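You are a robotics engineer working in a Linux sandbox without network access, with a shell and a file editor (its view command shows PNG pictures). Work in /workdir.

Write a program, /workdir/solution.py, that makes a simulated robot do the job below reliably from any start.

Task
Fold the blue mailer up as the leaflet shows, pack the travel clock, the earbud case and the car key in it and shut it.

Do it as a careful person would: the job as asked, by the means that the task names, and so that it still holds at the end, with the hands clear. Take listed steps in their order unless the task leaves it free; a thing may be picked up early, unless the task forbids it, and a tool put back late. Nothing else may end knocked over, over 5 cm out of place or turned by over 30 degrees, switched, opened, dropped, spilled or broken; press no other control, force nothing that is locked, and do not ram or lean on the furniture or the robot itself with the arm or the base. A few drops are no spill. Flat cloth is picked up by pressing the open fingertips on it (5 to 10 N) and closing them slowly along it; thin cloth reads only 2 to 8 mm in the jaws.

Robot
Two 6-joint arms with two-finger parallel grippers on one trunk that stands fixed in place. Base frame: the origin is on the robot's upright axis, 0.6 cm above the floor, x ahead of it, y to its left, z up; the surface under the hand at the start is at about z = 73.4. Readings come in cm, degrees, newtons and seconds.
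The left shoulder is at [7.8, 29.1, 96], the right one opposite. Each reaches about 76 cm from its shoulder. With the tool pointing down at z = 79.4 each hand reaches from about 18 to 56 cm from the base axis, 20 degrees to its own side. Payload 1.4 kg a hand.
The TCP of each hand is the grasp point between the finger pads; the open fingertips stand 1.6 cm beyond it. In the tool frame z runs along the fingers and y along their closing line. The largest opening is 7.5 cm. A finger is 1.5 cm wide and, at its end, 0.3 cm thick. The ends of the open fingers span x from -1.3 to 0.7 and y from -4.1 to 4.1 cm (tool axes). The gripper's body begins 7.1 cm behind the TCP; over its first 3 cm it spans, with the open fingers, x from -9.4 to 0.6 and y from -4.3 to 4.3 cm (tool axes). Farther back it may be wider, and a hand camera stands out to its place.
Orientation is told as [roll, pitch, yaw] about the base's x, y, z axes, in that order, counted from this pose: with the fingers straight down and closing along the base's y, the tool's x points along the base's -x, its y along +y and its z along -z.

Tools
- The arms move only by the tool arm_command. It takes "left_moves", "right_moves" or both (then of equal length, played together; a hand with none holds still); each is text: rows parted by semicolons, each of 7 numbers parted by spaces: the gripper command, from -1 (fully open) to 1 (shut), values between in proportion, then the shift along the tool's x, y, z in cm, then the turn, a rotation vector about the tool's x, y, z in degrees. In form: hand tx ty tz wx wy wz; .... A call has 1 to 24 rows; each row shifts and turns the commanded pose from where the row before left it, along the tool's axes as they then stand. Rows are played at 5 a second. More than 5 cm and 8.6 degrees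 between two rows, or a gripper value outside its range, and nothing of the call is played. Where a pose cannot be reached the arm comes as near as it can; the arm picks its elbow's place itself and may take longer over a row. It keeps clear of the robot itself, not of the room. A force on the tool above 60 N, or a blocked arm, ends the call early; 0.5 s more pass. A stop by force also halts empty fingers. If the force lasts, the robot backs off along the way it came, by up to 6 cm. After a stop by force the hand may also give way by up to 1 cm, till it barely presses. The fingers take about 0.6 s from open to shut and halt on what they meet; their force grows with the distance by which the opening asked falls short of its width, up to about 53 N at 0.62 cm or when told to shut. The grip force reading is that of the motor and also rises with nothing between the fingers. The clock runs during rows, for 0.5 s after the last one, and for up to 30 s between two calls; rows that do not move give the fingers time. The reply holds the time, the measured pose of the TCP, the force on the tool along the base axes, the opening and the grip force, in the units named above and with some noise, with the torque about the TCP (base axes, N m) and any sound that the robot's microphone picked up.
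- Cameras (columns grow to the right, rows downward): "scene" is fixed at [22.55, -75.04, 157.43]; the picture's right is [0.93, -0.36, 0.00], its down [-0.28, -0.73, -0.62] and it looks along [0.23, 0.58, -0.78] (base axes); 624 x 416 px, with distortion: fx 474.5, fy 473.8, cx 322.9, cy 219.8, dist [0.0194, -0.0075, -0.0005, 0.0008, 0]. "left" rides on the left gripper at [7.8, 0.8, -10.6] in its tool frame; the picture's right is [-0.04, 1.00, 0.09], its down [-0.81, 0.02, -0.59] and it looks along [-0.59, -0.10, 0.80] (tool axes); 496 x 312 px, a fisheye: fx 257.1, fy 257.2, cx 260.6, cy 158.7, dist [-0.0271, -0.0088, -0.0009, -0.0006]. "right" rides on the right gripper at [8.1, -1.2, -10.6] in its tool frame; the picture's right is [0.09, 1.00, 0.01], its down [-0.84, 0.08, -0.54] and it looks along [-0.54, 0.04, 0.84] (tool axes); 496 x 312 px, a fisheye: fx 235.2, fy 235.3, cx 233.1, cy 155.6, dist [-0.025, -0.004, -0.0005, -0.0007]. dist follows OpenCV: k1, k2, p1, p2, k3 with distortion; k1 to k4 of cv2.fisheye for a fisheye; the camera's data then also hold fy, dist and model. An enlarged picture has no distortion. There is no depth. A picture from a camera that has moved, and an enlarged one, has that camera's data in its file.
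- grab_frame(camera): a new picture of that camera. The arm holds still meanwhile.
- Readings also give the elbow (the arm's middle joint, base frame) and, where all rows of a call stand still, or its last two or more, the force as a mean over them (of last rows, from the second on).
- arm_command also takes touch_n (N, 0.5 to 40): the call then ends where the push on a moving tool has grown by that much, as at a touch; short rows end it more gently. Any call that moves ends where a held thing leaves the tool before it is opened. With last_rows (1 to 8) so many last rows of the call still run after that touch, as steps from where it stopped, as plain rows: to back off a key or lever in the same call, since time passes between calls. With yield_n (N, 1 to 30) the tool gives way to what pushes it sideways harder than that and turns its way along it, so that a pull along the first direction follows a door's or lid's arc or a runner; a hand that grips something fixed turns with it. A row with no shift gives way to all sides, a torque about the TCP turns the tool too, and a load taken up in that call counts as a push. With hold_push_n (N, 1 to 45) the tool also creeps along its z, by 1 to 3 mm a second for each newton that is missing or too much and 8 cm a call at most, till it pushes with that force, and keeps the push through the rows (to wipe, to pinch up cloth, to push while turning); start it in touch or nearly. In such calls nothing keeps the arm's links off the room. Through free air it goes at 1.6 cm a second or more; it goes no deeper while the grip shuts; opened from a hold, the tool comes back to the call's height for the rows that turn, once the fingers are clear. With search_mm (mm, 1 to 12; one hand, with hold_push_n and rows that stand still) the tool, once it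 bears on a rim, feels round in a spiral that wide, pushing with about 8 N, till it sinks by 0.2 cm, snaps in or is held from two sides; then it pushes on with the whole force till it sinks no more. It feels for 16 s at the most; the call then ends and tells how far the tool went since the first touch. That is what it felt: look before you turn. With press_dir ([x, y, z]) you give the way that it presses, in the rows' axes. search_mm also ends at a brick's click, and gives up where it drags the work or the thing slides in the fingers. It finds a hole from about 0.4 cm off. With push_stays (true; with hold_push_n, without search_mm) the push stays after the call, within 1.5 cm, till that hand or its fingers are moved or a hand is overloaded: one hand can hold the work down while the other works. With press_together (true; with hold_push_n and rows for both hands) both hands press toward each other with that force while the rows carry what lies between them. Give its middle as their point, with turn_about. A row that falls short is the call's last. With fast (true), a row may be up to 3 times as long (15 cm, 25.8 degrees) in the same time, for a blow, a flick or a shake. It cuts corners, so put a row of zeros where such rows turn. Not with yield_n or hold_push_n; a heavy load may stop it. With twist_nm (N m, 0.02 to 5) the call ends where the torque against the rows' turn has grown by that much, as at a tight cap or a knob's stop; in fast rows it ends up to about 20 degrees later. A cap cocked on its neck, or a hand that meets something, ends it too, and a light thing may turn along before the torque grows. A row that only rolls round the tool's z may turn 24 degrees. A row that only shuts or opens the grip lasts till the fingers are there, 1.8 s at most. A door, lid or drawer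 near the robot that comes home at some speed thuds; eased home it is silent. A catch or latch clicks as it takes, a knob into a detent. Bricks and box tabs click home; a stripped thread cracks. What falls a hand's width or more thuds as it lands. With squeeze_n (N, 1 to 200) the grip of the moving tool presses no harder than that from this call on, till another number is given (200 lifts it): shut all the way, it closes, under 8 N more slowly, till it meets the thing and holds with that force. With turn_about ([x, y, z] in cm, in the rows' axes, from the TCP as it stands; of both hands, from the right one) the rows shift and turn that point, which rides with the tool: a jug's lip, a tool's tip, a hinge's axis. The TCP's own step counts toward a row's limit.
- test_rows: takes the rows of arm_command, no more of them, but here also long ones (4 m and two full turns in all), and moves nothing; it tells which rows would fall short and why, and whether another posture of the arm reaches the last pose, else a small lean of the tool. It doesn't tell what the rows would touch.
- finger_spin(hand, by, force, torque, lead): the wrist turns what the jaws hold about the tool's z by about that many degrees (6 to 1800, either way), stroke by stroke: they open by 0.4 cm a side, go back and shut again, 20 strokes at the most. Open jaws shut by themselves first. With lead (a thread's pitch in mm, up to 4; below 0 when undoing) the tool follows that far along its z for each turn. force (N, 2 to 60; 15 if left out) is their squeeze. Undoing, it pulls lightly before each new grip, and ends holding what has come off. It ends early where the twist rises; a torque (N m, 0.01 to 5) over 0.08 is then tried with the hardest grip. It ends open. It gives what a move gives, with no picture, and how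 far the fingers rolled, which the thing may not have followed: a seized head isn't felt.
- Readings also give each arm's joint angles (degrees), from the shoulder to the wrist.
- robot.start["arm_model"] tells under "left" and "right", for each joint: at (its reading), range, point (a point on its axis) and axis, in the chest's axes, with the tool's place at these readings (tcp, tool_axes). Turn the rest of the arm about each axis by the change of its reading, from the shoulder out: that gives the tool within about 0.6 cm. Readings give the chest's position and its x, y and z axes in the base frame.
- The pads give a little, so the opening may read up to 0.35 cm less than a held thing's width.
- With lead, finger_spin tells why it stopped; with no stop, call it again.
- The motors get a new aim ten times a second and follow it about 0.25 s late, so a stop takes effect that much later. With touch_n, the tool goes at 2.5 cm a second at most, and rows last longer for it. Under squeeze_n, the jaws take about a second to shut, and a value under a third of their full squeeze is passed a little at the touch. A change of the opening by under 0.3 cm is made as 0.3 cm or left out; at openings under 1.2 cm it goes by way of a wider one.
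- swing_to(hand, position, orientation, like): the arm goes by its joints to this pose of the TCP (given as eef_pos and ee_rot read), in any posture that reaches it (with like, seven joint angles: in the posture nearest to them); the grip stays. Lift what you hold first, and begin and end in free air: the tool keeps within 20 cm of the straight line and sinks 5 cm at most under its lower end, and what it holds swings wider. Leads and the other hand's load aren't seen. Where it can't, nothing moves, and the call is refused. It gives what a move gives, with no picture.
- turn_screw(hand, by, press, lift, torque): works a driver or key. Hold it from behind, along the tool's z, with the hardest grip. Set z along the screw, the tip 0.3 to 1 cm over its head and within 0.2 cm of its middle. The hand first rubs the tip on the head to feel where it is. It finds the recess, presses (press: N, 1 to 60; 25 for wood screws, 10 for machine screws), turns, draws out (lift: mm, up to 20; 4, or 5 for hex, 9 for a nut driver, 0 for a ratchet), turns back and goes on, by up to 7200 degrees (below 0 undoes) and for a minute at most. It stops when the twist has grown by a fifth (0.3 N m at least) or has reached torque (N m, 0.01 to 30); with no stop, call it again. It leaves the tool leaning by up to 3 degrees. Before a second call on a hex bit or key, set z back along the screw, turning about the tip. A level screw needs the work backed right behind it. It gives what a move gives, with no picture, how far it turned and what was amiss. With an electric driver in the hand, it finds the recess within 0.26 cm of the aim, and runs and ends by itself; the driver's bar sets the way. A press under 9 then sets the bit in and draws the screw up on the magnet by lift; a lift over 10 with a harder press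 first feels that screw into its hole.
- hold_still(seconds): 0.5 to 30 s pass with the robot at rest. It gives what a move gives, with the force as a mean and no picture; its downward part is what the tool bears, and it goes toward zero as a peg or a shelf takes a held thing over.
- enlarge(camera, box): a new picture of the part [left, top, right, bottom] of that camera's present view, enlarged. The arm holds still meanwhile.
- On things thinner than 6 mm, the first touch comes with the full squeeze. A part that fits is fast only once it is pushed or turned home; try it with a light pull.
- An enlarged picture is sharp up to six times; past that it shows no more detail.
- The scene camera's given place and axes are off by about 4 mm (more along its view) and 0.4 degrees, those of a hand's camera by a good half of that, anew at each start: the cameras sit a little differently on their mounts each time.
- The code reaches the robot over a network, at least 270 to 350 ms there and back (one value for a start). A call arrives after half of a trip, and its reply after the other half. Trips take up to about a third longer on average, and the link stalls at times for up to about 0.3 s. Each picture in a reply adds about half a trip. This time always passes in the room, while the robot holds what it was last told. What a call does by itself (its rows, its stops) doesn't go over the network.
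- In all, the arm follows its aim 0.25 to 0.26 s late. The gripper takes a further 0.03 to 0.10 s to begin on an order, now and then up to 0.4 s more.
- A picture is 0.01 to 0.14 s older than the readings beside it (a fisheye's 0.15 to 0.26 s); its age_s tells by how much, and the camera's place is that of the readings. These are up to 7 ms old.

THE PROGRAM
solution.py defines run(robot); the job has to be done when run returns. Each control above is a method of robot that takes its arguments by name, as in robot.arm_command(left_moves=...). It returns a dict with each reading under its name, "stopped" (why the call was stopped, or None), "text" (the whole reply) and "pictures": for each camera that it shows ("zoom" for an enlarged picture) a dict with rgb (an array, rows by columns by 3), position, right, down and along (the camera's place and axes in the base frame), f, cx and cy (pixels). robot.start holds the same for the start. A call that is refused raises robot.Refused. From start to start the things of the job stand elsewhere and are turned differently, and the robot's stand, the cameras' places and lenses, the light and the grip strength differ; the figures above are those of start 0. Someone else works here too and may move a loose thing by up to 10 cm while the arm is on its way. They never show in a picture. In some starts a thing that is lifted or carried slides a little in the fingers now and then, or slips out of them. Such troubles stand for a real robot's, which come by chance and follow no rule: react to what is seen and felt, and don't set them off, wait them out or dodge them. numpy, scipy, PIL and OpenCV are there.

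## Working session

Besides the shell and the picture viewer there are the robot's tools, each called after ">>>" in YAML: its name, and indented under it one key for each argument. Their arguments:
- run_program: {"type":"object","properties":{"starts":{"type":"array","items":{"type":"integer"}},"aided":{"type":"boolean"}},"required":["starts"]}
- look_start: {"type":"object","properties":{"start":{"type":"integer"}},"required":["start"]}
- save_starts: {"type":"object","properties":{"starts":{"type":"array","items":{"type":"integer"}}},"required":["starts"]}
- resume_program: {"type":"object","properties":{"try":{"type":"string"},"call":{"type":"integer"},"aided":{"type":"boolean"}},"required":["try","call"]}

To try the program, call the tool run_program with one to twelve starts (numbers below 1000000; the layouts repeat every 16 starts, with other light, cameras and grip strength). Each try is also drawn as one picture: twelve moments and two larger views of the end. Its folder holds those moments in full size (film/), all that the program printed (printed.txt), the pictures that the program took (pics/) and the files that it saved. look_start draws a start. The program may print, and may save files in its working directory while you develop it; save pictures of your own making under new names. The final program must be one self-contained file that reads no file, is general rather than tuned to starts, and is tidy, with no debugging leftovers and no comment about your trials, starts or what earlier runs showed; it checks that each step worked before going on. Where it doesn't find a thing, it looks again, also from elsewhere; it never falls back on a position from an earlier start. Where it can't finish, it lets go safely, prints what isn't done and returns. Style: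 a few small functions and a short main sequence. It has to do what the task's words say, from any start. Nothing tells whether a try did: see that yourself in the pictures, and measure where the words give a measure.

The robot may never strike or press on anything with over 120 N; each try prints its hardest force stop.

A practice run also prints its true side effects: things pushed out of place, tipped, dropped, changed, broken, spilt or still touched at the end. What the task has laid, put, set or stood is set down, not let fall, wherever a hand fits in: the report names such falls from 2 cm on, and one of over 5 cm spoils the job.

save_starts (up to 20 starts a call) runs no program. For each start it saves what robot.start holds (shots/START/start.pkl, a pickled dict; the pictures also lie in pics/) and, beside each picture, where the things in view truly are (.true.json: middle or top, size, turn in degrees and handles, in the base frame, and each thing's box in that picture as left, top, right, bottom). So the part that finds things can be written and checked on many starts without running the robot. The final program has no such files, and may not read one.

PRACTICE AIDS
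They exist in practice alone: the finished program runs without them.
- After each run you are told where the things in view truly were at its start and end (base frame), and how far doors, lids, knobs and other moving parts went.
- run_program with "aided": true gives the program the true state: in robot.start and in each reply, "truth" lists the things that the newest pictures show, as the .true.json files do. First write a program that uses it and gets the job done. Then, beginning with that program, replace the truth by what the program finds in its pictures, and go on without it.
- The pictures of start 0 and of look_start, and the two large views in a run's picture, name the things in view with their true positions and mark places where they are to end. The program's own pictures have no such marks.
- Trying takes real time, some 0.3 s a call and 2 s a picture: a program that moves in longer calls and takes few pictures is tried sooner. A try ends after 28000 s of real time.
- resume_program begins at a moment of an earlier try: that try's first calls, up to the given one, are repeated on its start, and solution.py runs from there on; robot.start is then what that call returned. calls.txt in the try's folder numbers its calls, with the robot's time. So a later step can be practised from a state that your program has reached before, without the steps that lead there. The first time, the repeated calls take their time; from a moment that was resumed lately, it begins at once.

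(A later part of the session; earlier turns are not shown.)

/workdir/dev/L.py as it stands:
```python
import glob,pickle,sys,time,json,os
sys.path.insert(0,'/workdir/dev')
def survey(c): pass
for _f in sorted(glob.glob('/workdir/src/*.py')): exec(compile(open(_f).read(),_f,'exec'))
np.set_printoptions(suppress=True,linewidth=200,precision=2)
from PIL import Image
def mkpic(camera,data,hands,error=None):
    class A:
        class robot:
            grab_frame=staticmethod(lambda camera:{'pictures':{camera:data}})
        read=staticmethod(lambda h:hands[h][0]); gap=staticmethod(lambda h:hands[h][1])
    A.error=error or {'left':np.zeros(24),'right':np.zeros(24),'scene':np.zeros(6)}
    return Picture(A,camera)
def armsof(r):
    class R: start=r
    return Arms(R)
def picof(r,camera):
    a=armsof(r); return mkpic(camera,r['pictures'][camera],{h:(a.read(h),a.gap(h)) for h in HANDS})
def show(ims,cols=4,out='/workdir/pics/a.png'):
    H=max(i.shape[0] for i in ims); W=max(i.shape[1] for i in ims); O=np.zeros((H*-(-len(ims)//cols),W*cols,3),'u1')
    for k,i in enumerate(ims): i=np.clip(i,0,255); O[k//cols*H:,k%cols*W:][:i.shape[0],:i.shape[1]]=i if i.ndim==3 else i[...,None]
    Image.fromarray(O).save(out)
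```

```bash
cd /workdir; cat src/4_fit.py; cat dev/hooks.py; cat dev/V.py; cat dev/sm.py
```

```text
# ---------------------------------------------------------------- the mailer's state from pictures

RINGS = [np.vstack([np.linspace([*a, 0], [*b, 0], int(np.linalg.norm(b - a) / 1.6) + 1, endpoint=False)
                    for a, b in zip(p.corners, np.roll(p.corners, -1, 0))]) for p in PANELS.values()]
RING_ENDS = np.cumsum([0] + [len(ring) for ring in RINGS])
OWNER = np.repeat(np.arange(len(RINGS)), np.diff(RING_ENDS))
FOLLOWER = np.concatenate([np.roll(np.arange(a, b), -1) for a, b in zip(RING_ENDS, RING_ENDS[1:])])
WITHIN = np.array([outside(p.corners, np.dstack(np.mgrid[-128:128, -128:128] + .5) / 4) < 0 for p in PANELS.values()])
SWINGS = {'front': (0, 105), 'back': (0, 110), 'lid': (-35, 95), 'flap': (-10, 115), 'front ear': (-60, 120), 'back ear': (-90, 120),
          'wing': (-30, 125), 'outer': (0, 91), 'top': (0, 100), 'inner': (-5, 125)}
# A state is the mailer's x, y and yaw, followed by the angles of its hinges.
STATE = ['x', 'y', 'yaw'] + HINGES
LEAST, MOST = np.transpose([SWINGS.get(name.rstrip('+-'), (-999, 999)) for name in STATE])


def state_of(box, angles):
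    return np.array([*box[:2, 3], yaw_of(box), *map(angles.get, HINGES)])


class Evidence:
    """Pictures, all turned toward the mailer and brought to one scale, against which a state can be scored."""
    SCALE, HALF = 5, 40

    def __init__(self, pictures, middle, level):
        self.level, self.eyes = level, np.array([p.pose[:3, 3] for p in pictures])
        self.lenses, self.blue, self.edges = map(np.array, zip(*[self.study(p, middle) for p in pictures]))

    def study(self, picture, middle):
        """The projection, how much each pixel speaks for card, and the edges there with their angles doubled."""
        T = looking(picture.pose[:3, 3], middle)
        far = np.linalg.norm(middle - T[:3, 3])
        lens = np.array([[0, far, self.HALF], [far, 0, self.HALF], [0, 0, 1 / self.SCALE]]) * self.SCALE @ inv(T)[:3]
        rgb = laid_on(picture, T @ pose([0, 0, far]), [self.HALF] * 2, self.SCALE)
        blue, hidden = blueness(rgb), np.uint8((rgb.max(2) < 12) | (picture.camera == 'scene'))
        for hand, k in picture.hands.items():
            for (x, y, z), radius in zip(apply(lens, balls(hand, k.pose, k.gap)), RADII):
                if z > radius + 2:
                    cv2.circle(hidden, (int(x / z), int(y / z)), int((1.3 * radius / z + .04) * far * self.SCALE), 1, -1)
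        hidden = (hidden > 0) & (blue < .14) & ~like_table(rgb)
        logs = np.log(rgb + 15)
        edges = ((cv2.Sobel(logs, -1, 0, 1) - 1j * cv2.Sobel(logs, -1, 1, 0)) ** 2).mean(2)
        near = np.ones((5, 5))
        edges *= cv2.dilate(np.uint8(blue > .15), near) * cv2.erode(cv2.medianBlur(np.uint8(~hidden), 7), near) / (np.abs(edges) + .12)
        edges = cv2.GaussianBlur(np.dstack([edges.real, edges.imag]), (0, 0), 1) @ np.complex64([1, 1j])
        return lens, np.clip((blue - .13) / .12, -1, 1) * ~hidden, edges

    def share(self, state):
        """The share of all that is blue which a state accounts for."""
        return self.score(state, False) * self.SCALE ** 2 / (self.blue.clip(0).sum() + 2000)

    def score(self, state, sharp=True):
        """How well a state explains the pictures, in square centimetres of card."""
        frames = pose([*state[:2], self.level], [0, 0, state[2]]) @ folded(state[3:])
        points = carried(frames[OWNER], np.vstack(RINGS))
        eyes = (self.eyes - frames[:, None, :3, 3]) @ frames[:, :3, :3]
        faces = points + .15 * np.sign(eyes[OWNER, :, 2].T)[..., None] * frames[OWNER, :3, 2]
        seen = faces @ self.lenses[:, :, :3].swapaxes(1, 2) + self.lenses[:, None, :, 3]
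        pixels, total = seen[..., :2] / np.maximum(seen[..., 2:], 3), 0
        for blue, corners in zip(self.blue, np.int32(pixels * 16)):
            card = np.zeros(blue.shape, np.uint8)
            for a, b in zip(RING_ENDS, RING_ENDS[1:]):
                cv2.fillConvexPoly(card, corners[a:b], 1, shift=4)
            total += cv2.mean(blue, card)[0] * cv2.countNonZero(card) / self.SCALE ** 2
        if not sharp:
            return total
        middles = np.float32(((points + points[FOLLOWER]) / 2 - frames[:, None, :3, 3]) @ frames[:, :3, :3])
        (u, v, z), (eye_u, eye_v, eye_z) = middles.transpose(2, 0, 1)[:, :, None], np.float32(eyes).transpose(2, 0, 1)[..., None]
        share = z / (z - eye_z + 1e-6)
        cells = [np.uint8(np.clip(4 * (a + share * (b - a)) + 128, 0, 255)) for a, b in ((u, eye_u), (v, eye_v))]
        covered = (WITHIN[np.arange(len(frames))[:, None, None], cells[0], cells[1]] & (z * np.sign(eye_z) < -.2)).any(0)
        columns, rows = np.int32(np.clip((pixels + pixels[:, FOLLOWER]) / 2 + .5, 0, 2 * self.HALF * self.SCALE)).transpose(2, 0, 1)
        strokes = (pixels[:, FOLLOWER] - pixels) @ [1, -1j]
        along = (self.edges[np.arange(len(rows))[:, None], rows, columns] * strokes ** 2).real / (np.abs(strokes) + .1)
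        return total + ((along - .2 * np.abs(strokes)) * ~covered).sum() / self.SCALE


def climb(merit, state, ways, sizes):
    """Go uphill from a state, by ever smaller steps along the given ways."""
    best = merit(state)
    for size, way, sign in product(sizes, ways, (1, -1)):
        while (value := merit(trial := np.clip(state + sign * size * way, LEAST, MOST))) > best:
            state, best = trial, value
    return state


def fit_state(evidence, before, expected):
    """The state that best explains the pictures. What they do not show is taken to be as it was, or as expected."""
    def merit(state, sharp=True):
        off = np.minimum(np.abs(state - before), np.abs(state - expected)) / np.r_[1, 1, 4, [12] * len(HINGES)]
        return evidence.score(state, sharp) - 3 * np.log1p(off ** 2).sum()

    def slid(state):
        return climb(lambda s: merit(s, False), state, slides, (4, 2, 2, 1, 1, .5))

    def loose(state):
        locked = [s for s in '+-' if state @ (axis['outer' + s] + axis['top' + s] + axis['inner' + s]) > 255]
        return [h for h in HINGES if 'top' not in h and not (h[-1] in locked and ('ear' in h or 'inner' in h))]

    def tuned(state, *sizes):
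        chains = [(a, b) for a, b in (('back', 'lid'), ('lid', 'flap'), ('outer+', 'inner+'), ('outer-', 'inner-')) if b in loose(state)]
        return climb(merit, state, slides + [10 * axis[h] for h in loose(state)] + [10 * (axis[a] - 1.6 * axis[b]) for a, b in chains], sizes)
    axis = dict(zip(STATE, np.eye(len(STATE))))
    slides = [axis['x'], axis['y'], 4 * axis['yaw']]
    starts = [expected, before, slid(expected), slid(before)]
    if max(map(evidence.share, starts)) < .7:
        starts.append(max((slid(expected + by @ np.array(slides)) for by in product((-10, 0, 10), repeat=3)), key=evidence.share))
    state = max((tuned(s, .5, .25) for s in starts), key=merit)
    for _ in range(3):
        start = state
        for h in loose(state):
            trials = [state + (angle - state @ axis[h]) * axis[h] for angle in range(*SWINGS[h.rstrip('+-')], 7)]
            state = max([state] + [climb(merit, s, [axis[h]], [2.5]) for s in sorted(trials, key=merit)[-2:]], key=merit)
        state = tuned(state, .3, .15)
        if np.abs(state - start).max() < 10:
            break
    return tuned(state, .1, .05)


# ======================= development hooks (not part of the final program)
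import pickle, zlib, time as _time, traceback
np.set_printoptions(suppress=True, linewidth=200, precision=2)
_NAMES = {'front wall': 'front', 'back wall': 'back', 'lid': 'lid', 'tuck flap': 'flap'}
for _n, _s in (('left', '-'), ('right', '+')):
    _NAMES.update({_n + ' ' + a: b + _s for a, b in (('front ear', 'front ear'), ('back ear', 'back ear'), ('outer wall', 'outer'), ('wall top', 'top'), ('inner wall', 'inner'), ('lid wing', 'wing'))})
_SH = lambda n: {'front': 'F', 'back': 'B'}.get(n, n if n in ('lid', 'flap') else ''.join(w[0] for w in n.split()) + n[-1])
class _D: n = 0; truth = {}; G = np.eye(4); states = {}; last = {}; stage = 0; looks = 0; log = []; c = None
_print = print
def _say(*a):
    _D.said.append(' '.join(map(str, a))); open('log.txt', 'w').write('\n'.join(_D.said) + '\n')
print = _say; _D.said = []
def _detail(*a):
    _D.log.append(' '.join(map(str, a))); open('detail.txt', 'w').write('\n'.join(_D.log) + '\n')
class _Robot:
    def __init__(s, r): s.r = r; s.start = r.start; s.Refused = r.Refused; s.take(r.start)
    def take(s, r):
        for t in r.get('truth') or []: _D.truth[t['name']] = dict(t, n=_D.n)
    def __getattr__(s, k):
        def f(**a):
            r = getattr(s.r, k)(**a); _D.n += 1
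            if r.get('pictures'): s.take(r)
            if k == 'arm_command':
                extra = [l for l in r['text'].split('\n') if l and not l.startswith(('clock', 'left_', 'right_', 'chest', 'left joints', 'right joints', 'stops so', 'stopped in'))]
                if extra or r['stopped']: _say('   !! #%d' % _D.n, (r['stopped'] or '')[:100], [e[:190] for e in extra])
            return r
        return f
def _true_state():
    T = _D.truth
    if 'blue mailer' not in T: return None
    m = T['blue mailer']; A = [(0, 0)]; B = [m['centre'][:2]]
    for n, p in {'back wall': (0, 5.9), 'front wall': (0, -5.9), 'left outer wall': (-9.83, 0), 'right outer wall': (9.83, 0)}.items():
        t = T.get('blue mailer ' + n)
        if t and t['n'] >= _D.since: A.append(p); B.append(t['pivot'][:2])
    A = np.array(A) @ [1, 1j]; B = np.array(B) @ [1, 1j]
    r = np.sum((B - B.mean()) * np.conj(A - A.mean())) + 40 * np.exp(1j * np.radians(m['yaw'])); r /= abs(r); p = B.mean() - r * A.mean()
    M = pose([p.real, p.imag, m['centre'][2] if m['tilt'] else (m['centre'][2] + m['foot_top_z'][0] + .15) / 2], [0, 0, np.angle(r, deg=True)])
    ang = {_NAMES[n[12:]]: t['now'] for n, t in T.items() if 'now' in t and t['n'] >= _D.since}
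    things = {n: (apply(_D.G, T[n]['centre']), T[n]['yaw'] + 90 + yaw_of(_D.G), T[n]['tilt'], T[n]['size'], T[n]['n'] >= _D.since) for n in SIZES if n in T}
    return dict(box=_D.G @ M, angles=ang, tilt=m['tilt'], things=things)
_D.since = 0
def _pack(p):
    d = dict(p.data); d['rgb'] = cv2.imencode('.png', d['rgb'])[1]
    return dict(camera=p.camera, data=d, hands={h: tuple(k[:2]) for h, k in p.hands.items()})
def _plain(c):
    d = {k: v for k, v in c.__dict__.items() if k not in ('arms', 'scene', 'things', 'grasp')}
    d['arms'] = dict(aim={h: tuple(k) for h, k in c.arms.aim.items()}, error=c.arms.error, reply={k: v for k, v in c.arms.reply.items() if k not in ('pictures', 'truth')})
    if hasattr(c, 'things'): d['things'] = {n: tuple(t) for n, t in c.things.items()}
    if getattr(c, 'grasp', None): d['grasp'] = tuple(c.grasp)
    d['scene'] = dict(c.scene.__dict__, data=dict(c.scene.data, rgb=c.scene.data['rgb'].shape), hands={h: tuple(k) for h, k in c.scene.hands.items()})
    d['scene'] = {k: v for k, v in d['scene'].items() if k in ('camera', 'data', 'hands', 'given', 'pose')}
    return pickle.loads(pickle.dumps(d))
def _restore(c, d):
    d = dict(d); a = d.pop('arms'); c.arms.aim = {h: Key(*k) for h, k in a['aim'].items()}; c.arms.error = a['error']; c.arms.reply = a['reply']
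    c.scene = Picture.__new__(Picture); c.scene.__dict__.update(d.pop('scene')); c.scene.data = dict(c.scene.data, rgb=np.zeros(c.scene.data['rgb'], 'u1'))
    if 'things' in d: c.things = {n: Thing(*t) for n, t in d.pop('things').items()}
    if 'grasp' in d: c.grasp = Key(*d.pop('grasp'))
    c.__dict__.update(d)
def _checkpoint(c):
    _D.states[_D.n] = zlib.compress(pickle.dumps((_plain(c), {k: getattr(_D, k) for k in ('n', 'truth', 'G', 'last', 'stage', 'looks')})))
    pickle.dump(_D.states, open('states.pkl', 'wb'))
_taken = []
_pinit = Picture.__init__
def _pi(s, *a, **k): _pinit(s, *a, **k); _taken.append(s)
Picture.__init__ = _pi
def _dump(tag, c, before, t):
    if SAVE: pickle.dump(dict(tag=tag, n=_D.n, pics=[_pack(p) for p in _taken], before=before, after=_plain(c), truth=t), open('L%03d_%s.pkl' % (_D.looks, tag.replace(' ', '_')), 'wb'))
    _D.looks += 1; _taken.clear()
def _true_things(c, t, names=None):
    for n, v in t['things'].items():
        if v[4] and (names is None or n in names): c.things[n] = Thing(n, v[0][:2], v[1], min(v[3][:2]))
_look = getattr(Cell, 'look', None)
def _dlook(c, *a, **k):
    before = _plain(c); _D.since = _D.n; _taken.clear(); t0 = _time.process_time()
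    fail = None
    try: _look(c, *a, **k)
    except Stuck as e: fail = e
    t = _true_state()
    if 'box' in TRUTH: c.box = t['box'].copy(); c.box[2, 3] = c.level; c.angles.update(t['angles'])
    if 'things' in TRUTH: _true_things(c, t)
    ang = t['angles'] if t else c.angles
    ch = {n: a for n, a in ang.items() if abs(a - _D.last.get(n, 0)) > 2.5}; _D.last.update(ch)
    err = ''
    if t and 'box' not in TRUTH:
        e = change(t['box'], c.box)[[0, 1, 5]]
        err = (' ERR %s' % e.round(1) if (np.abs(e) > [.25, .25, 1.2]).any() else '') + ''.join(' ERR %s=%.0f(%.0f)' % (_SH(n), c.angles[n], a) for n, a in ang.items() if abs(a - c.angles[n]) > 7 and n[:3] not in ('top', 'inn'))
    line = '  #%d (%.1f %.1f %.0f)%s %s%s' % (_D.n, *c.box[:2, 3], yaw_of(c.box), ' tilt%d' % t['tilt'] if t and t['tilt'] > 1 else '', ' '.join('%s=%.0f' % (_SH(n), a) for n, a in sorted(ch.items())), err)
    if t and _D.tag.startswith(('pack', 'make')): line += ' ' + ' '.join('%s%s y%.0f t%d' % (n[-4:], apply(inv(t['box']), v[0]).round(1), (v[1] - yaw_of(t['box'])) % 180, v[2]) for n, v in t['things'].items() if np.abs(apply(inv(t['box']), v[0])).max() < 12)
    _say(_D.tag, line); _detail('LOOK', line); _dump(_D.tag, c, before, t); _checkpoint(c)
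    if fail: raise fail
Cell.look = _dlook; _D.tag = 'start'
_go = Cell.go
def _dgo(c, role, *keys, **k):
    try: return _go(c, role, *keys, **k)
    finally:
        f = traceback.extract_stack()[-2]; h = c.hand(role); r = c.arms.reply
        if f.name != 'travel':
            tip = apply(inv(c.box) @ c.arms.pose(h), TIP) * [-1 if c.mirrored else 1, 1, 1]; extra = ''
            if f.name in WATCH:
                _D.since = _D.n; c.overview(); t = _true_state(); _taken.pop()
                if t: extra = ' | %s t%d ' % (numbers(inv(c.box) @ t['box'])[[0, 1, 2, 5]].round(1), t['tilt']) + ' '.join('%s=%.0f' % (_SH(n), a) for n, a in sorted(t['angles'].items()) if abs(a - _D.last.get(n, 0)) > 1.5)
            _detail('#%d' % _D.n, f.name, role, 'tip', tip.round(1), 'lag', change(c.arms.aim[h].pose, c.arms.read(h)).round(1), 'F', r[h + '_ft_force'], 'gap', r[h + '_finger_gap'], extra)
Cell.go = _dgo
_work = work
def work(c, *steps, **k):
    def wrap(s):
        def do(c):
            _D.tag = s.what.replace('the ', '').replace("'", '')[:22] + ('~' if c.mirrored else ''); _detail('STEP', _D.tag)
            if any(w in s.what for w in STOP): raise SystemExit
            s.do(c)
        return s._replace(do=do)
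    _work(c, *map(wrap, steps), **k)
_calibrate = calibrate
def _dcal(c):
    try: _calibrate(c)
    finally:
        t = _true_state()
        if t and c.box is not None: _D.G = c.box @ inv(t['box']); _say('cal', change(t['box'], c.box)[[0, 1, 2, 5]], c.arms.error['left'][:6].round(1), c.arms.error['right'][:6].round(1), '#%d' % _D.n)
        _dump('cal', c, None, _true_state())
_survey = survey
def survey(c, *a):
    before = _plain(c); _D.since = _D.n; _taken.clear()
    try: _survey(c, *a)
    finally:
        t = _true_state(); _dump('survey', c, before, t)
        if not a: _D.stage += 1; _checkpoint(c)
        _say('survey #%d %.1f' % (_D.n, c.ahead), *['%s(%.0f %.0f)' % (n[-4:], *v.place) for n, v in c.things.items()])
        for n in (a[0] if a else SIZES):
            if n in c.things: _thing_err(c, t, n, .8, 12)
def _thing_err(c, t, name, far, turn):
    if t and name in t['things']:
        v = t['things'][name]; e = (c.things[name].place - v[0][:2]).round(1), round(turn_between(c.things[name], Thing(name, 0, v[1], 0)))
        if np.abs(e[0]).max() > far or abs(e[1]) > turn: _say('   ERR', name, *e)
_closely = look_closely
def look_closely(c, name, *a):
    before = _plain(c); _D.since = _D.n; _taken.clear()
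    try: return _closely(c, name, *a)
    finally:
        t = _true_state(); _dump('close ' + name, c, before, t); _thing_err(c, t, name, .4, 6)
def _stage(i, f):
    def g(c):
        if i >= _D.stage: _D.stage = i; {calibrate: _dcal, _survey: survey}.get(f, f)(c)
    return g
STAGES = tuple((w, _stage(i, f)) for i, (w, f) in enumerate(STAGES))
_run = run; _cinit = Cell.__init__
def _ci(c, robot):
    if RESUME:
        d, e = min((pickle.loads(zlib.decompress(r)) for r in RESUME), key=lambda s: abs(s[0]['arms']['reply']['clock'] - robot.start['clock']) / 5 + sum(np.abs(np.subtract(s[0]['arms']['reply'][h + '_eef_pos'], robot.start[h + '_eef_pos'])).sum() for h in HANDS)); robot.start = dict(d['arms']['reply'], pictures=dict.fromkeys(HANDS, dict(position=[0, 0, 0], right=[1, 0, 0], down=[0, 1, 0], along=[0, 0, 1])))
    _cinit(c, robot); _D.c = c
    if RESUME:
        _restore(c, d)
        for k, v in e.items(): setattr(_D, k, v)
Cell.__init__ = _ci
def run(robot):
    try: main(Cell(_Robot(robot))) if 'main' in globals() else _run(_Robot(robot))
    except SystemExit: print('dev stop')
    except Exception as e: print(repr(e), [(f.name, f.line[:60]) for f in traceback.extract_tb(e.__traceback__)[-4:]])
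    _print(_D.said[-1][:300])
def peek(c, tag='', *cams):
    _D.since = _D.n; c.overview()
    for h in cams: Picture(c.arms, c.hand(h))
    t = _true_state(); r = c.arms.reply; m = [-1 if c.mirrored else 1, 1, 1]
    print(tag, numbers(inv(c.box) @ t['box'])[[0, 1, 2, 5]].round(1), ' '.join('%s=%.0f' % (_SH(n), a) for n, a in sorted(t['angles'].items()) if abs(a - _D.last.get(n, 0)) > 1.5),
          *[(ro, (m * apply(inv(c.box) @ c.arms.pose(c.hand(ro)), TIP)).round(1).tolist(), r[c.hand(ro) + '_ft_force'], r[c.hand(ro) + '_finger_gap']) for ro in 'r'])
"""vision bench helpers"""
from L import *
import L as _L
def files(run): return sorted(f for r in run.split(',') for f in glob.glob('/workdir/runs/%s*/L*.pkl'%r))
def load(f):
    d=pickle.load(open(f,'rb')); err=d['after']['arms']['error']
    d['P']=[mkpic(p['camera'],dict(p['data'],rgb=cv2.imdecode(p['data']['rgb'],1)),p['hands'],err) for p in d['pics']]
    if not d['tag'].startswith(('cal','survey','close')): d['P']=[p for p in d['P'] if not d['after']['held'].get(p.camera)]
    d['name']=f.split('/')[-2][:3]+f.split('/')[-2][9:].rjust(3,'_')+os.path.basename(f)[:-4]
    return d
def cell(st):
    c=Cell.__new__(Cell); st=dict(st); a=st.pop('arms'); c.arms=Arms.__new__(Arms); c.arms.error=a['error']; c.arms.reply=a['reply']; c.arms.aim={h:Key(*k) for h,k in a['aim'].items()}; c.arms.trim={h:np.zeros(6) for h in HANDS}
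    c.things={n:Thing(*(t+(5,))[:4]) for n,t in st.pop('things',{}).items()}; st['angles']=dict(st['angles']); c.__dict__.update(st); return c
def overlay(p,box,angles,col=(255,255,0),im=None,s=1,gain=1.3):
    if im is None: im=cv2.resize(np.clip(p.data['rgb']*gain,0,255).astype('u1'),None,fx=s,fy=s,interpolation=cv2.INTER_CUBIC)
    for n,P in PANELS.items():
        C=P.corners; pts=np.vstack([np.linspace(a,b,6) for a,b in zip(C,np.roll(C,-1,0))])
        px=(p.pixels(apply(box@fold(n,angles),np.c_[pts,np.zeros(len(pts))]))+.5)*s-.5
        cv2.polylines(im,[np.int32(np.clip(px,-3000,3000)*16)],True,col,1,cv2.LINE_AA,4)
    return im
def find(run,n): return [f for f in files(run) if pickle.load(open(f,'rb'))['n']==n][-1]
if __name__=='__main__':
    ims=[]
    for n in sys.argv[2:]:
        d=load(find(sys.argv[1],int(n))); print(d['name'],{k:round(v) for k,v in d['truth']['angles'].items()})
        row=[cv2.resize(np.clip(p.data['rgb']*1.3,0,255).astype('u1'),(400,252),interpolation=cv2.INTER_AREA) for p in d['P']]; ims+=(row+[row[0]*0]*5)[:5]
    show(ims,5)
"""summary of tries: sm.py run"""
import sys,glob,re,collections
NOM={'raise back wall':2,'fold back ear':2,'fold back ear~':3}
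for f in sorted(f for r in sys.argv[1].split(',') for f in glob.glob('/workdir/runs/%s*/log.txt'%r)):
    L=open(f).read().splitlines(); D=open(f.replace('log.txt','detail.txt')).read() if len(L)>2 else ''
    n=collections.Counter(re.findall(r'STEP (.*)',D))
    print('==',f.split('/')[-2],{k:v for k,v in n.items() if v>1},L[-1][:70])
    seen=set()
    for l in L[:-1]:
        if l.startswith(('To ','   ERR')) or 'tilt' in l or '!!' in l and "['heard: click, click']" not in l[:40] or l.startswith('survey') and seen and 's' in seen: print('  ',l[:190])
        elif 'ERR' in l:
            e=[x.strip() for x in l.split('ERR')[1:]]; e=[x for x in e if x[0]=='[' or x.split('=')[0] not in seen and abs(eval(re.sub(r'.*=(.*)\((.*?)\).*',r'\1-(\2)',x)))>10]; seen|={x.split('=')[0] for x in e}
            e=[x[:20] for x in e if x[0]!='[' or (lambda v:max(abs(v[0]),abs(v[1]),abs(v[2])/4)>.45)([float(t) for t in x[1:x.index(']')].split()])]
            if e: print('  ',l.split('(')[0],'ERR',*e)
        if l.startswith('survey'): seen.add('s')
```

```bash
cd /workdir; cat runs/093_start22/log.txt | cut -c1-220 | head -50
```

```text
cal [-0.17 -0.3   0.05  0.31] [-0.1  0.9 -0.4 -0.1  0.2  3.3] [ 0.7  0.2 -0.7  1.1  2.1  0.1] #96
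survey #137 0.0 case(56 27)  key(28 15) lock(51 -32)
move car key out of wa   #157 (27.6 -13.8 -83) 
   ERR travel clock [8.7 2. ] -5
To move the travel clock out of the way: the travel clock is not in the jaws
move travel clock out    #176 (27.6 -13.8 -83) 
   ERR travel clock [8.7 2. ] -5
survey #221 0.0 case(56 27)  key(38 42) lock(42 -35)
To move the travel clock out of the way: the travel clock has moved
move travel clock out    #232 (27.6 -13.8 -82) 
move travel clock out    #252 (27.6 -13.8 -83) 
slide blank into reach   #266 (32.1 -7.8 -52) 
slide blank into reach   #282 (34.3 -25.8 -86)  ERR [ -10.     7.5 -125.2] ERR w-=125(0) ERR o+=82(0) ERR be+=116(0) ERR w+=125(0)
slide blank into reach   #296 (33.6 -13.3 -82)  ERR [ -10.5    5.3 -130.9] ERR be-=-8(0) ERR w-=125(0) ERR o+=21(0) ERR be+=18(0) ERR fe+=107(0) ERR w+=-16(0) ERR flap=-8(0)
slide blank into reach   #310 (29.8 -9.8 -56)  ERR [ -11.7    0.3 -130.3] ERR w-=125(0) ERR o+=15(0) ERR be+=13(0) ERR fe+=120(-0) ERR lid=-12(0) ERR w+=-8(0)
slide blank into reach   #324 (28.7 2.4 -47)  ERR [ -11.7   -2.2 -132. ] ERR o-=12(0) ERR B=12(0) ERR fe+=120(0) ERR lid=-19(-0) ERR w+=-7(0)
slide blank into reach   #338 (35.3 7.4 -26)  ERR [ -10.3   -6.5 -132.3] ERR w-=124(0) ERR B=19(0) ERR fe+=120(0) ERR lid=-26(0) ERR w+=-10(0) ERR flap=-10(0)
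slide blank into reach   #352 (36.8 -2.6 -6)  ERR [  -7.9   -9.5 -131.9] ERR be-=-9(0) ERR w-=124(0) ERR B=28(-0) ERR be+=10(0) ERR fe+=120(0) ERR lid=-35(0) ERR w+=-10(-0) ERR flap=-9(0)
slide blank into reach   #366 (39.5 0.4 -4)  ERR [  -7.6  -10.2 -133.6] ERR w-=125(-0) ERR B=28(0) ERR be+=14(0) ERR fe+=120(0) ERR lid=-35(-0) ERR w+=14(0) ERR flap=-10(0)
lift front wall   #385 (39.5 0.2 -3)  ERR [  -7.4  -10.3 -133. ] ERR be-=-10(0) ERR w-=124(0) ERR B=28(-0) ERR be+=14(0) ERR fe+=120(0) ERR lid=-35(0) ERR w+=21(0) ERR flap=-10(0)
lift front wall   #404 (39.5 -0.1 -3)  ERR [  -7.3  -10.3 -133.4] ERR w-=124(0) ERR B=28(-0) ERR be+=14(0) ERR fe+=120(0) ERR lid=-35(0) ERR w+=22(0) ERR flap=-10(0)
lift front wall   #423 (39.6 -0.6 -3)  ERR [  -7.2  -10.6 -133.5] ERR be-=-10(0) ERR w-=124(0) ERR B=28(-0) ERR be+=17(0) ERR fe+=120(0) ERR lid=-34(0) ERR w+=24(0) ERR flap=-10(0)
lift front wall   #441 (39.4 -0.6 -3)  ERR [  -7.3  -10.3 -133.6] ERR be-=-8(0) ERR w-=125(0) ERR B=28(-0) ERR be+=17(0) ERR fe+=120(0) ERR lid=-35(0) ERR w+=20(0) ERR flap=-9(0)
Stopped: could not lift the front wall. Not done: raise the front and back walls; fold the ears in; lock the side walls; pack the three things; shut the lid.
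```

```bash
cd /workdir; cat src/3_camera.py | sed -n 1,145p
```

```text
# ---------------------------------------------------------------- pictures

def given_pose(data):
    axes = np.transpose([data[k] for k in ('right', 'down', 'along')])
    return pose(data['position'], Rotation.from_matrix(axes).as_rotvec(degrees=True))


class Picture:
    """A picture with its lens, and the readings of the arms as it was taken."""

    def __init__(self, arms, camera, box=None):
        reply = arms.robot.grab_frame(camera=camera) if box is None else arms.robot.enlarge(camera=camera, box=box)
        self.camera, self.data = camera, reply['pictures'][camera if box is None else 'zoom']
        self.hands = {h: Key(arms.read(h), arms.gap(h)) for h in HANDS}
        self.given = given_pose(self.data)
        self.pose = self.placed(arms.error[camera])

    def placed(self, error):
        """The camera's true pose, given the errors of its arm and of its mount."""
        T = self.given @ pose(error[-6:-3], error[-3:])
        if self.camera == 'scene':
            return T
        read = self.hands[self.camera].pose
        return true_pose(self.camera, read, error) @ inv(read) @ T

    def pixels(self, points, camera_pose=None):
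        d = self.data
        x, y, z = np.moveaxis(apply(inv(self.pose if camera_pose is None else camera_pose), points), -1, 0)
        if d.get('model') == 'fisheye':
            off = np.hypot(x, y) + 1e-9
            angle = np.minimum(np.arctan2(off, z), 1.5)
            gain = angle * np.polyval([*d['dist'][::-1], 1], angle ** 2) / off
        else:
            z = np.maximum(z, .1)
            square, (k1, k2) = np.minimum((x * x + y * y) / z ** 2, 1), d.get('dist', (0, 0))[:2]
            gain = (1 + k1 * square + k2 * square ** 2) / z
        return np.stack([d['cx'] + d['f'] * gain * x, d['cy'] + d.get('fy', d['f']) * gain * y], -1)

    def shows(self, point):
        """Whether the line of sight to a point passes clear of both arms."""
        B = np.array([balls(hand, k.pose, k.gap) for hand, k in self.hands.items()]) - self.pose[:3, 3]
        ray = unit(point - self.pose[:3, 3])
        return not ((B @ ray > 3) & (np.linalg.norm(np.cross(B, ray), axis=2) < RADII + .3)).any()

    def colours(self, blur=.7):
        return cv2.GaussianBlur(self.data['rgb'].astype(np.float32), (0, 0), blur)


def blueness(rgb):
    return (rgb[..., 2] - rgb[..., 0]) / (rgb[..., 2] + rgb[..., 0] + 20)


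def against_table(rgb):
    """Each pixel's brightness and hue relative to the table, which is taken to be the warmest wide area in view."""
    blue, shown = blueness(rgb), (blueness(rgb) < .1) & (rgb.max(-1) > 30)
    table = np.median(rgb[shown & (blue <= np.quantile(blue[shown], .35))], 0) if shown.any() else 255
    logs = np.log((rgb + 8) / (table + 8))
    return logs.mean(-1), logs - logs.mean(-1, keepdims=True)


def like_table(rgb):
    light, hue = against_table(rgb)
    return np.hypot(np.linalg.norm(hue, axis=-1) / .11, np.maximum(light / .45, -light / .8)) < 1


def sample(image, pixels):
    return map_coordinates(image, [pixels[..., 1], pixels[..., 0]], order=1)


def laid_on(picture, plane, half, scale):
    """The picture laid on a plane, rows along the plane's x and columns along its y; black where it shows nothing."""
    xs, ys = [np.arange(-h * scale, h * scale + 1) / scale for h in half]
    pixels = picture.pixels(apply(plane, np.stack(np.broadcast_arrays(xs[:, None], ys, 0), -1))).astype(np.float32)
    return cv2.remap(picture.colours(), pixels, None, cv2.INTER_LINEAR)


# ---------------------------------------------------------------- the flat blank as a calibration target

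ERROR_SIZES = np.r_[[2] * 6, .3, .3, .3, 1, 1, 1, [1] * 6, [.2] * 6]


def find_blank(pictures, z):
    """The rough pose of the flat blank, or None: its shape is slid over what is blue as seen from above."""
    middle, half = np.array([40, 0]), np.array([60, 90])
    maps = [laid_on(p, pose([*middle, z]), half, 1) for p in pictures]
    card, table = sum(blueness(rgb) > .2 for rgb in maps), sum(map(like_table, maps))
    votes = (card - table) / np.maximum(1, card + table)
    found = []
    for yaw in range(-180, 180, 3):
        shape = np.zeros((63, 63), np.float32)
        for p in PANELS.values():
            corners = p.corners @ pose(turn=[0, 0, yaw])[:2, :2].T + 31
            cv2.fillConvexPoly(shape, np.int32(corners[:, ::-1] * 16), 1, shift=4)
        match = cv2.matchTemplate(votes.astype(np.float32), shape, cv2.TM_CCORR) / shape.sum()
        found.append((match.max(), yaw, *np.unravel_index(match.argmax(), match.shape)))
    match, yaw, *cell = max(found)
    return pose([*(middle - half + cell + 31), z], [0, 0, yaw]) if match > .45 else None


def sight_blank(picture, blank, reaches):
    """The camera's pose in the blank's frame from the blank's outline, and weights that tell how sure it is; or None."""
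    rgb, camera, points = picture.colours(), inv(blank) @ picture.pose, OUTLINE + [0, 0, .15]
    planes = blueness(rgb), rgb[..., 0], rgb[..., 1]
    for reach in reaches:
        at = picture.pixels(points, camera)
        across = unit((picture.pixels(points + .1 * np.cross([0, 0, 1], OUTWARD), camera) - at)[:, ::-1] * [-1, 1])
        steps = np.arange(-reach - 2, reach + 2.1, .25)
        blue, red, green = [sample(plane, at[:, None] + steps[:, None] * across[:, None]) for plane in planes]
        drop = (blue[:, 5:-11] - blue[:, 11:-5]) * (blue[:, :-16] > .1) * (blue[:, 16:] < .04) * (red[:, 16:] > .85 * green[:, :-16])
        seen = drop.max(1) > .08
        if seen.sum() < 70:
            return None
        edge = at + steps[8:-8][drop.argmax(1)][:, None] * across

        def misses(x):
            off = picture.pixels(points[seen], camera @ pose(x[:3], x[3:])) - edge[seen]
            return np.r_[(off * across[seen]).sum(1), x * reach / 30]
        fit = least_squares(misses, np.zeros(6), loss='soft_l1', f_scale=reach / 6, max_nfev=8)
        camera = camera @ pose(fit.x[:3], fit.x[3:])
    if np.median(np.abs(fit.fun)) > .6:
        return None
    spread = 3 * inv(fit.jac.T @ fit.jac) + np.diag([.04] * 3 + [.12] * 3) ** 2
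    return camera, inv(np.linalg.cholesky(spread))


def fit_errors(arms, pictures, blank, reaches):
    """Set the errors of arms and cameras so that all pictures agree. Returns the blank's pose and the share that do."""
    sights = [(p, *s) for p in pictures if (s := sight_blank(p, blank, reaches))]

    def parts(x):
        return {'left': x[:24], 'right': x[24:48], 'scene': x[48:54]}, blank @ pose(x[54:57], [0, 0, x[57]])

    def misses(x):
        error, M = parts(x)
        return np.r_[np.ravel([weights @ numbers(inv(M @ camera) @ p.placed(error[p.camera])) for p, camera, weights in sights]),
                     x / np.r_[ERROR_SIZES, ERROR_SIZES, .4, .4, .8, .4, .4, .4, 5, 5, 2, 10]]
    x = np.r_[arms.error['left'], arms.error['right'], arms.error['scene'], 0, 0, 0, 0]
    slopes = (np.array([misses(x + .01 * d) for d in np.eye(58)]) - misses(x)).T / .01
    fit = least_squares(misses, x, lambda _: slopes.copy(), loss='soft_l1', f_scale=2, max_nfev=30)
    arms.error, blank = parts(fit.x)
    for p in pictures:
        p.pose = p.placed(arms.error[p.camera])
    return blank, (np.abs(fit.fun[:-58]).reshape(-1, 6).max(1) < 6).sum() / len(pictures)
```

```bash
cd /workdir; grep -n -A14 "LOOK   #252" runs/093_start22/detail.txt | cut -c1-220; sed -n '264,284p' runs/093_start22/calls.txt | cut -c1-200; cd dev; OMP_NUM_THREADS=1 python3 V.py 093_start22 266 282 296
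```

```text
29:LOOK   #252 (27.6 -13.8 -83) 
30-STEP slide blank into reach
31-#255 shove right tip [13.3 13.3 -0.2] lag [-0.1  0.1  0.2  0.4 -0.1  0.1] F [-0.3, -0.2, 7.3] gap 0.0 
32-#256 shove right tip [-2.6 22.  -0.1] lag [-0.3 -0.5  0.2 -0.8  0.3  0.3] F [-2.9, -1.8, 0.6] gap 0.0 
33-#257 let_go right tip [10.9 13.   7.1] lag [-0.1  0.  -0.2  0.1  0.1  0. ] F [-1.0, -0.1, -0.6] gap 0.0 
34-LOOK   #266 (32.1 -7.8 -52) 
35-STEP slide blank into reach
36-#270 shove left tip [10.1 24.6 -0.2] lag [ 0.2 -0.2  0.8 -0.9 -0.7 -0. ] F [0.0, 0.5, 9.2] gap 0.0 
37-#271 shove left tip [-6.7 24.2 -0.1] lag [ 2.3 -1.4  1.2 -3.4 -5.9  0.8] F [4.6, -2.8, 3.3] gap 0.0 
38-#272 let_go left tip [ 7.  23.8  7.1] lag [-0.   0.  -0.  -0.1  0.   0.2] F [0.4, -0.5, -1.2] gap 0.0 
39-LOOK   #282 (34.3 -25.8 -86)  ERR [ -10.     7.5 -125.2] ERR w-=125(0) ERR o+=82(0) ERR be+=116(0) ERR w+=125(0)
40-STEP slide blank into reach
41-#285 shove right tip [13.1 13.1  0.2] lag [ 0.2  0.2  0.7  0.  -0.3  0.3] F [-1.2, -0.3, 15.4] gap 0.0 
42-#286 shove right tip [-4.8 14.4  0.3] lag [ 1.1 -0.8  0.6 -2.6 -2.4 -0.3] F [-0.6, -3.5, 6.8] gap 0.0 
43-#287 let_go right tip [10.1 11.6  7.4] lag [ 0.1  0.  -0.1 -0.1  0.   0.3] F [1.8, -0.2, -0.8] gap 0.0 
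264 424.2 s arm_command
265 424.6 s grab_frame
266 425.1 s enlarge
267 430.1 s arm_command
268 435.8 s arm_command
269 436.8 s arm_command
270 439.0 s arm_command
271 443.9 s arm_command
272 446.0 s arm_command
273 447.6 s arm_command
274 448.0 s grab_frame
275 450.0 s arm_command
276 450.3 s grab_frame
277 456.1 s arm_command
278 458.2 s arm_command
279 458.5 s grab_frame
280 460.5 s arm_command
281 460.8 s grab_frame
282 461.3 s enlarge
283 466.8 s arm_command
284 470.7 s arm_command
093_22L014_slide_blank_into_reach {'inner-': 0, 'top-': 0, 'back ear-': 0, 'outer-': 0, 'wing-': 0, 'back': 0, 'outer+': 0, 'front': 0, 'back ear+': 0, 'top+': 0, 'front ear+': 0, 'lid': 0, 'inner+': 0, 'wing+': 0, 'flap': 0}
093_22L015_slide_blank_into_reach {'inner-': 0, 'top-': 0, 'back ear-': 0, 'outer-': 0, 'wing-': 0, 'back': 0, 'outer+': 0, 'front': 1, 'back ear+': 0, 'top+': 0, 'lid': 0, 'wing+': 0, 'flap': 0}
093_22L016_slide_blank_into_reach {'inner-': 0, 'top-': 0, 'back ear-': 0, 'outer-': 0, 'wing-': 0, 'back': 0, 'front ear-': 0, 'outer+': 0, 'front': 1, 'back ear+': 0, 'top+': 0, 'front ear+': 0, 'lid': 0, 'wing+': 0, 'flap': 0}
```

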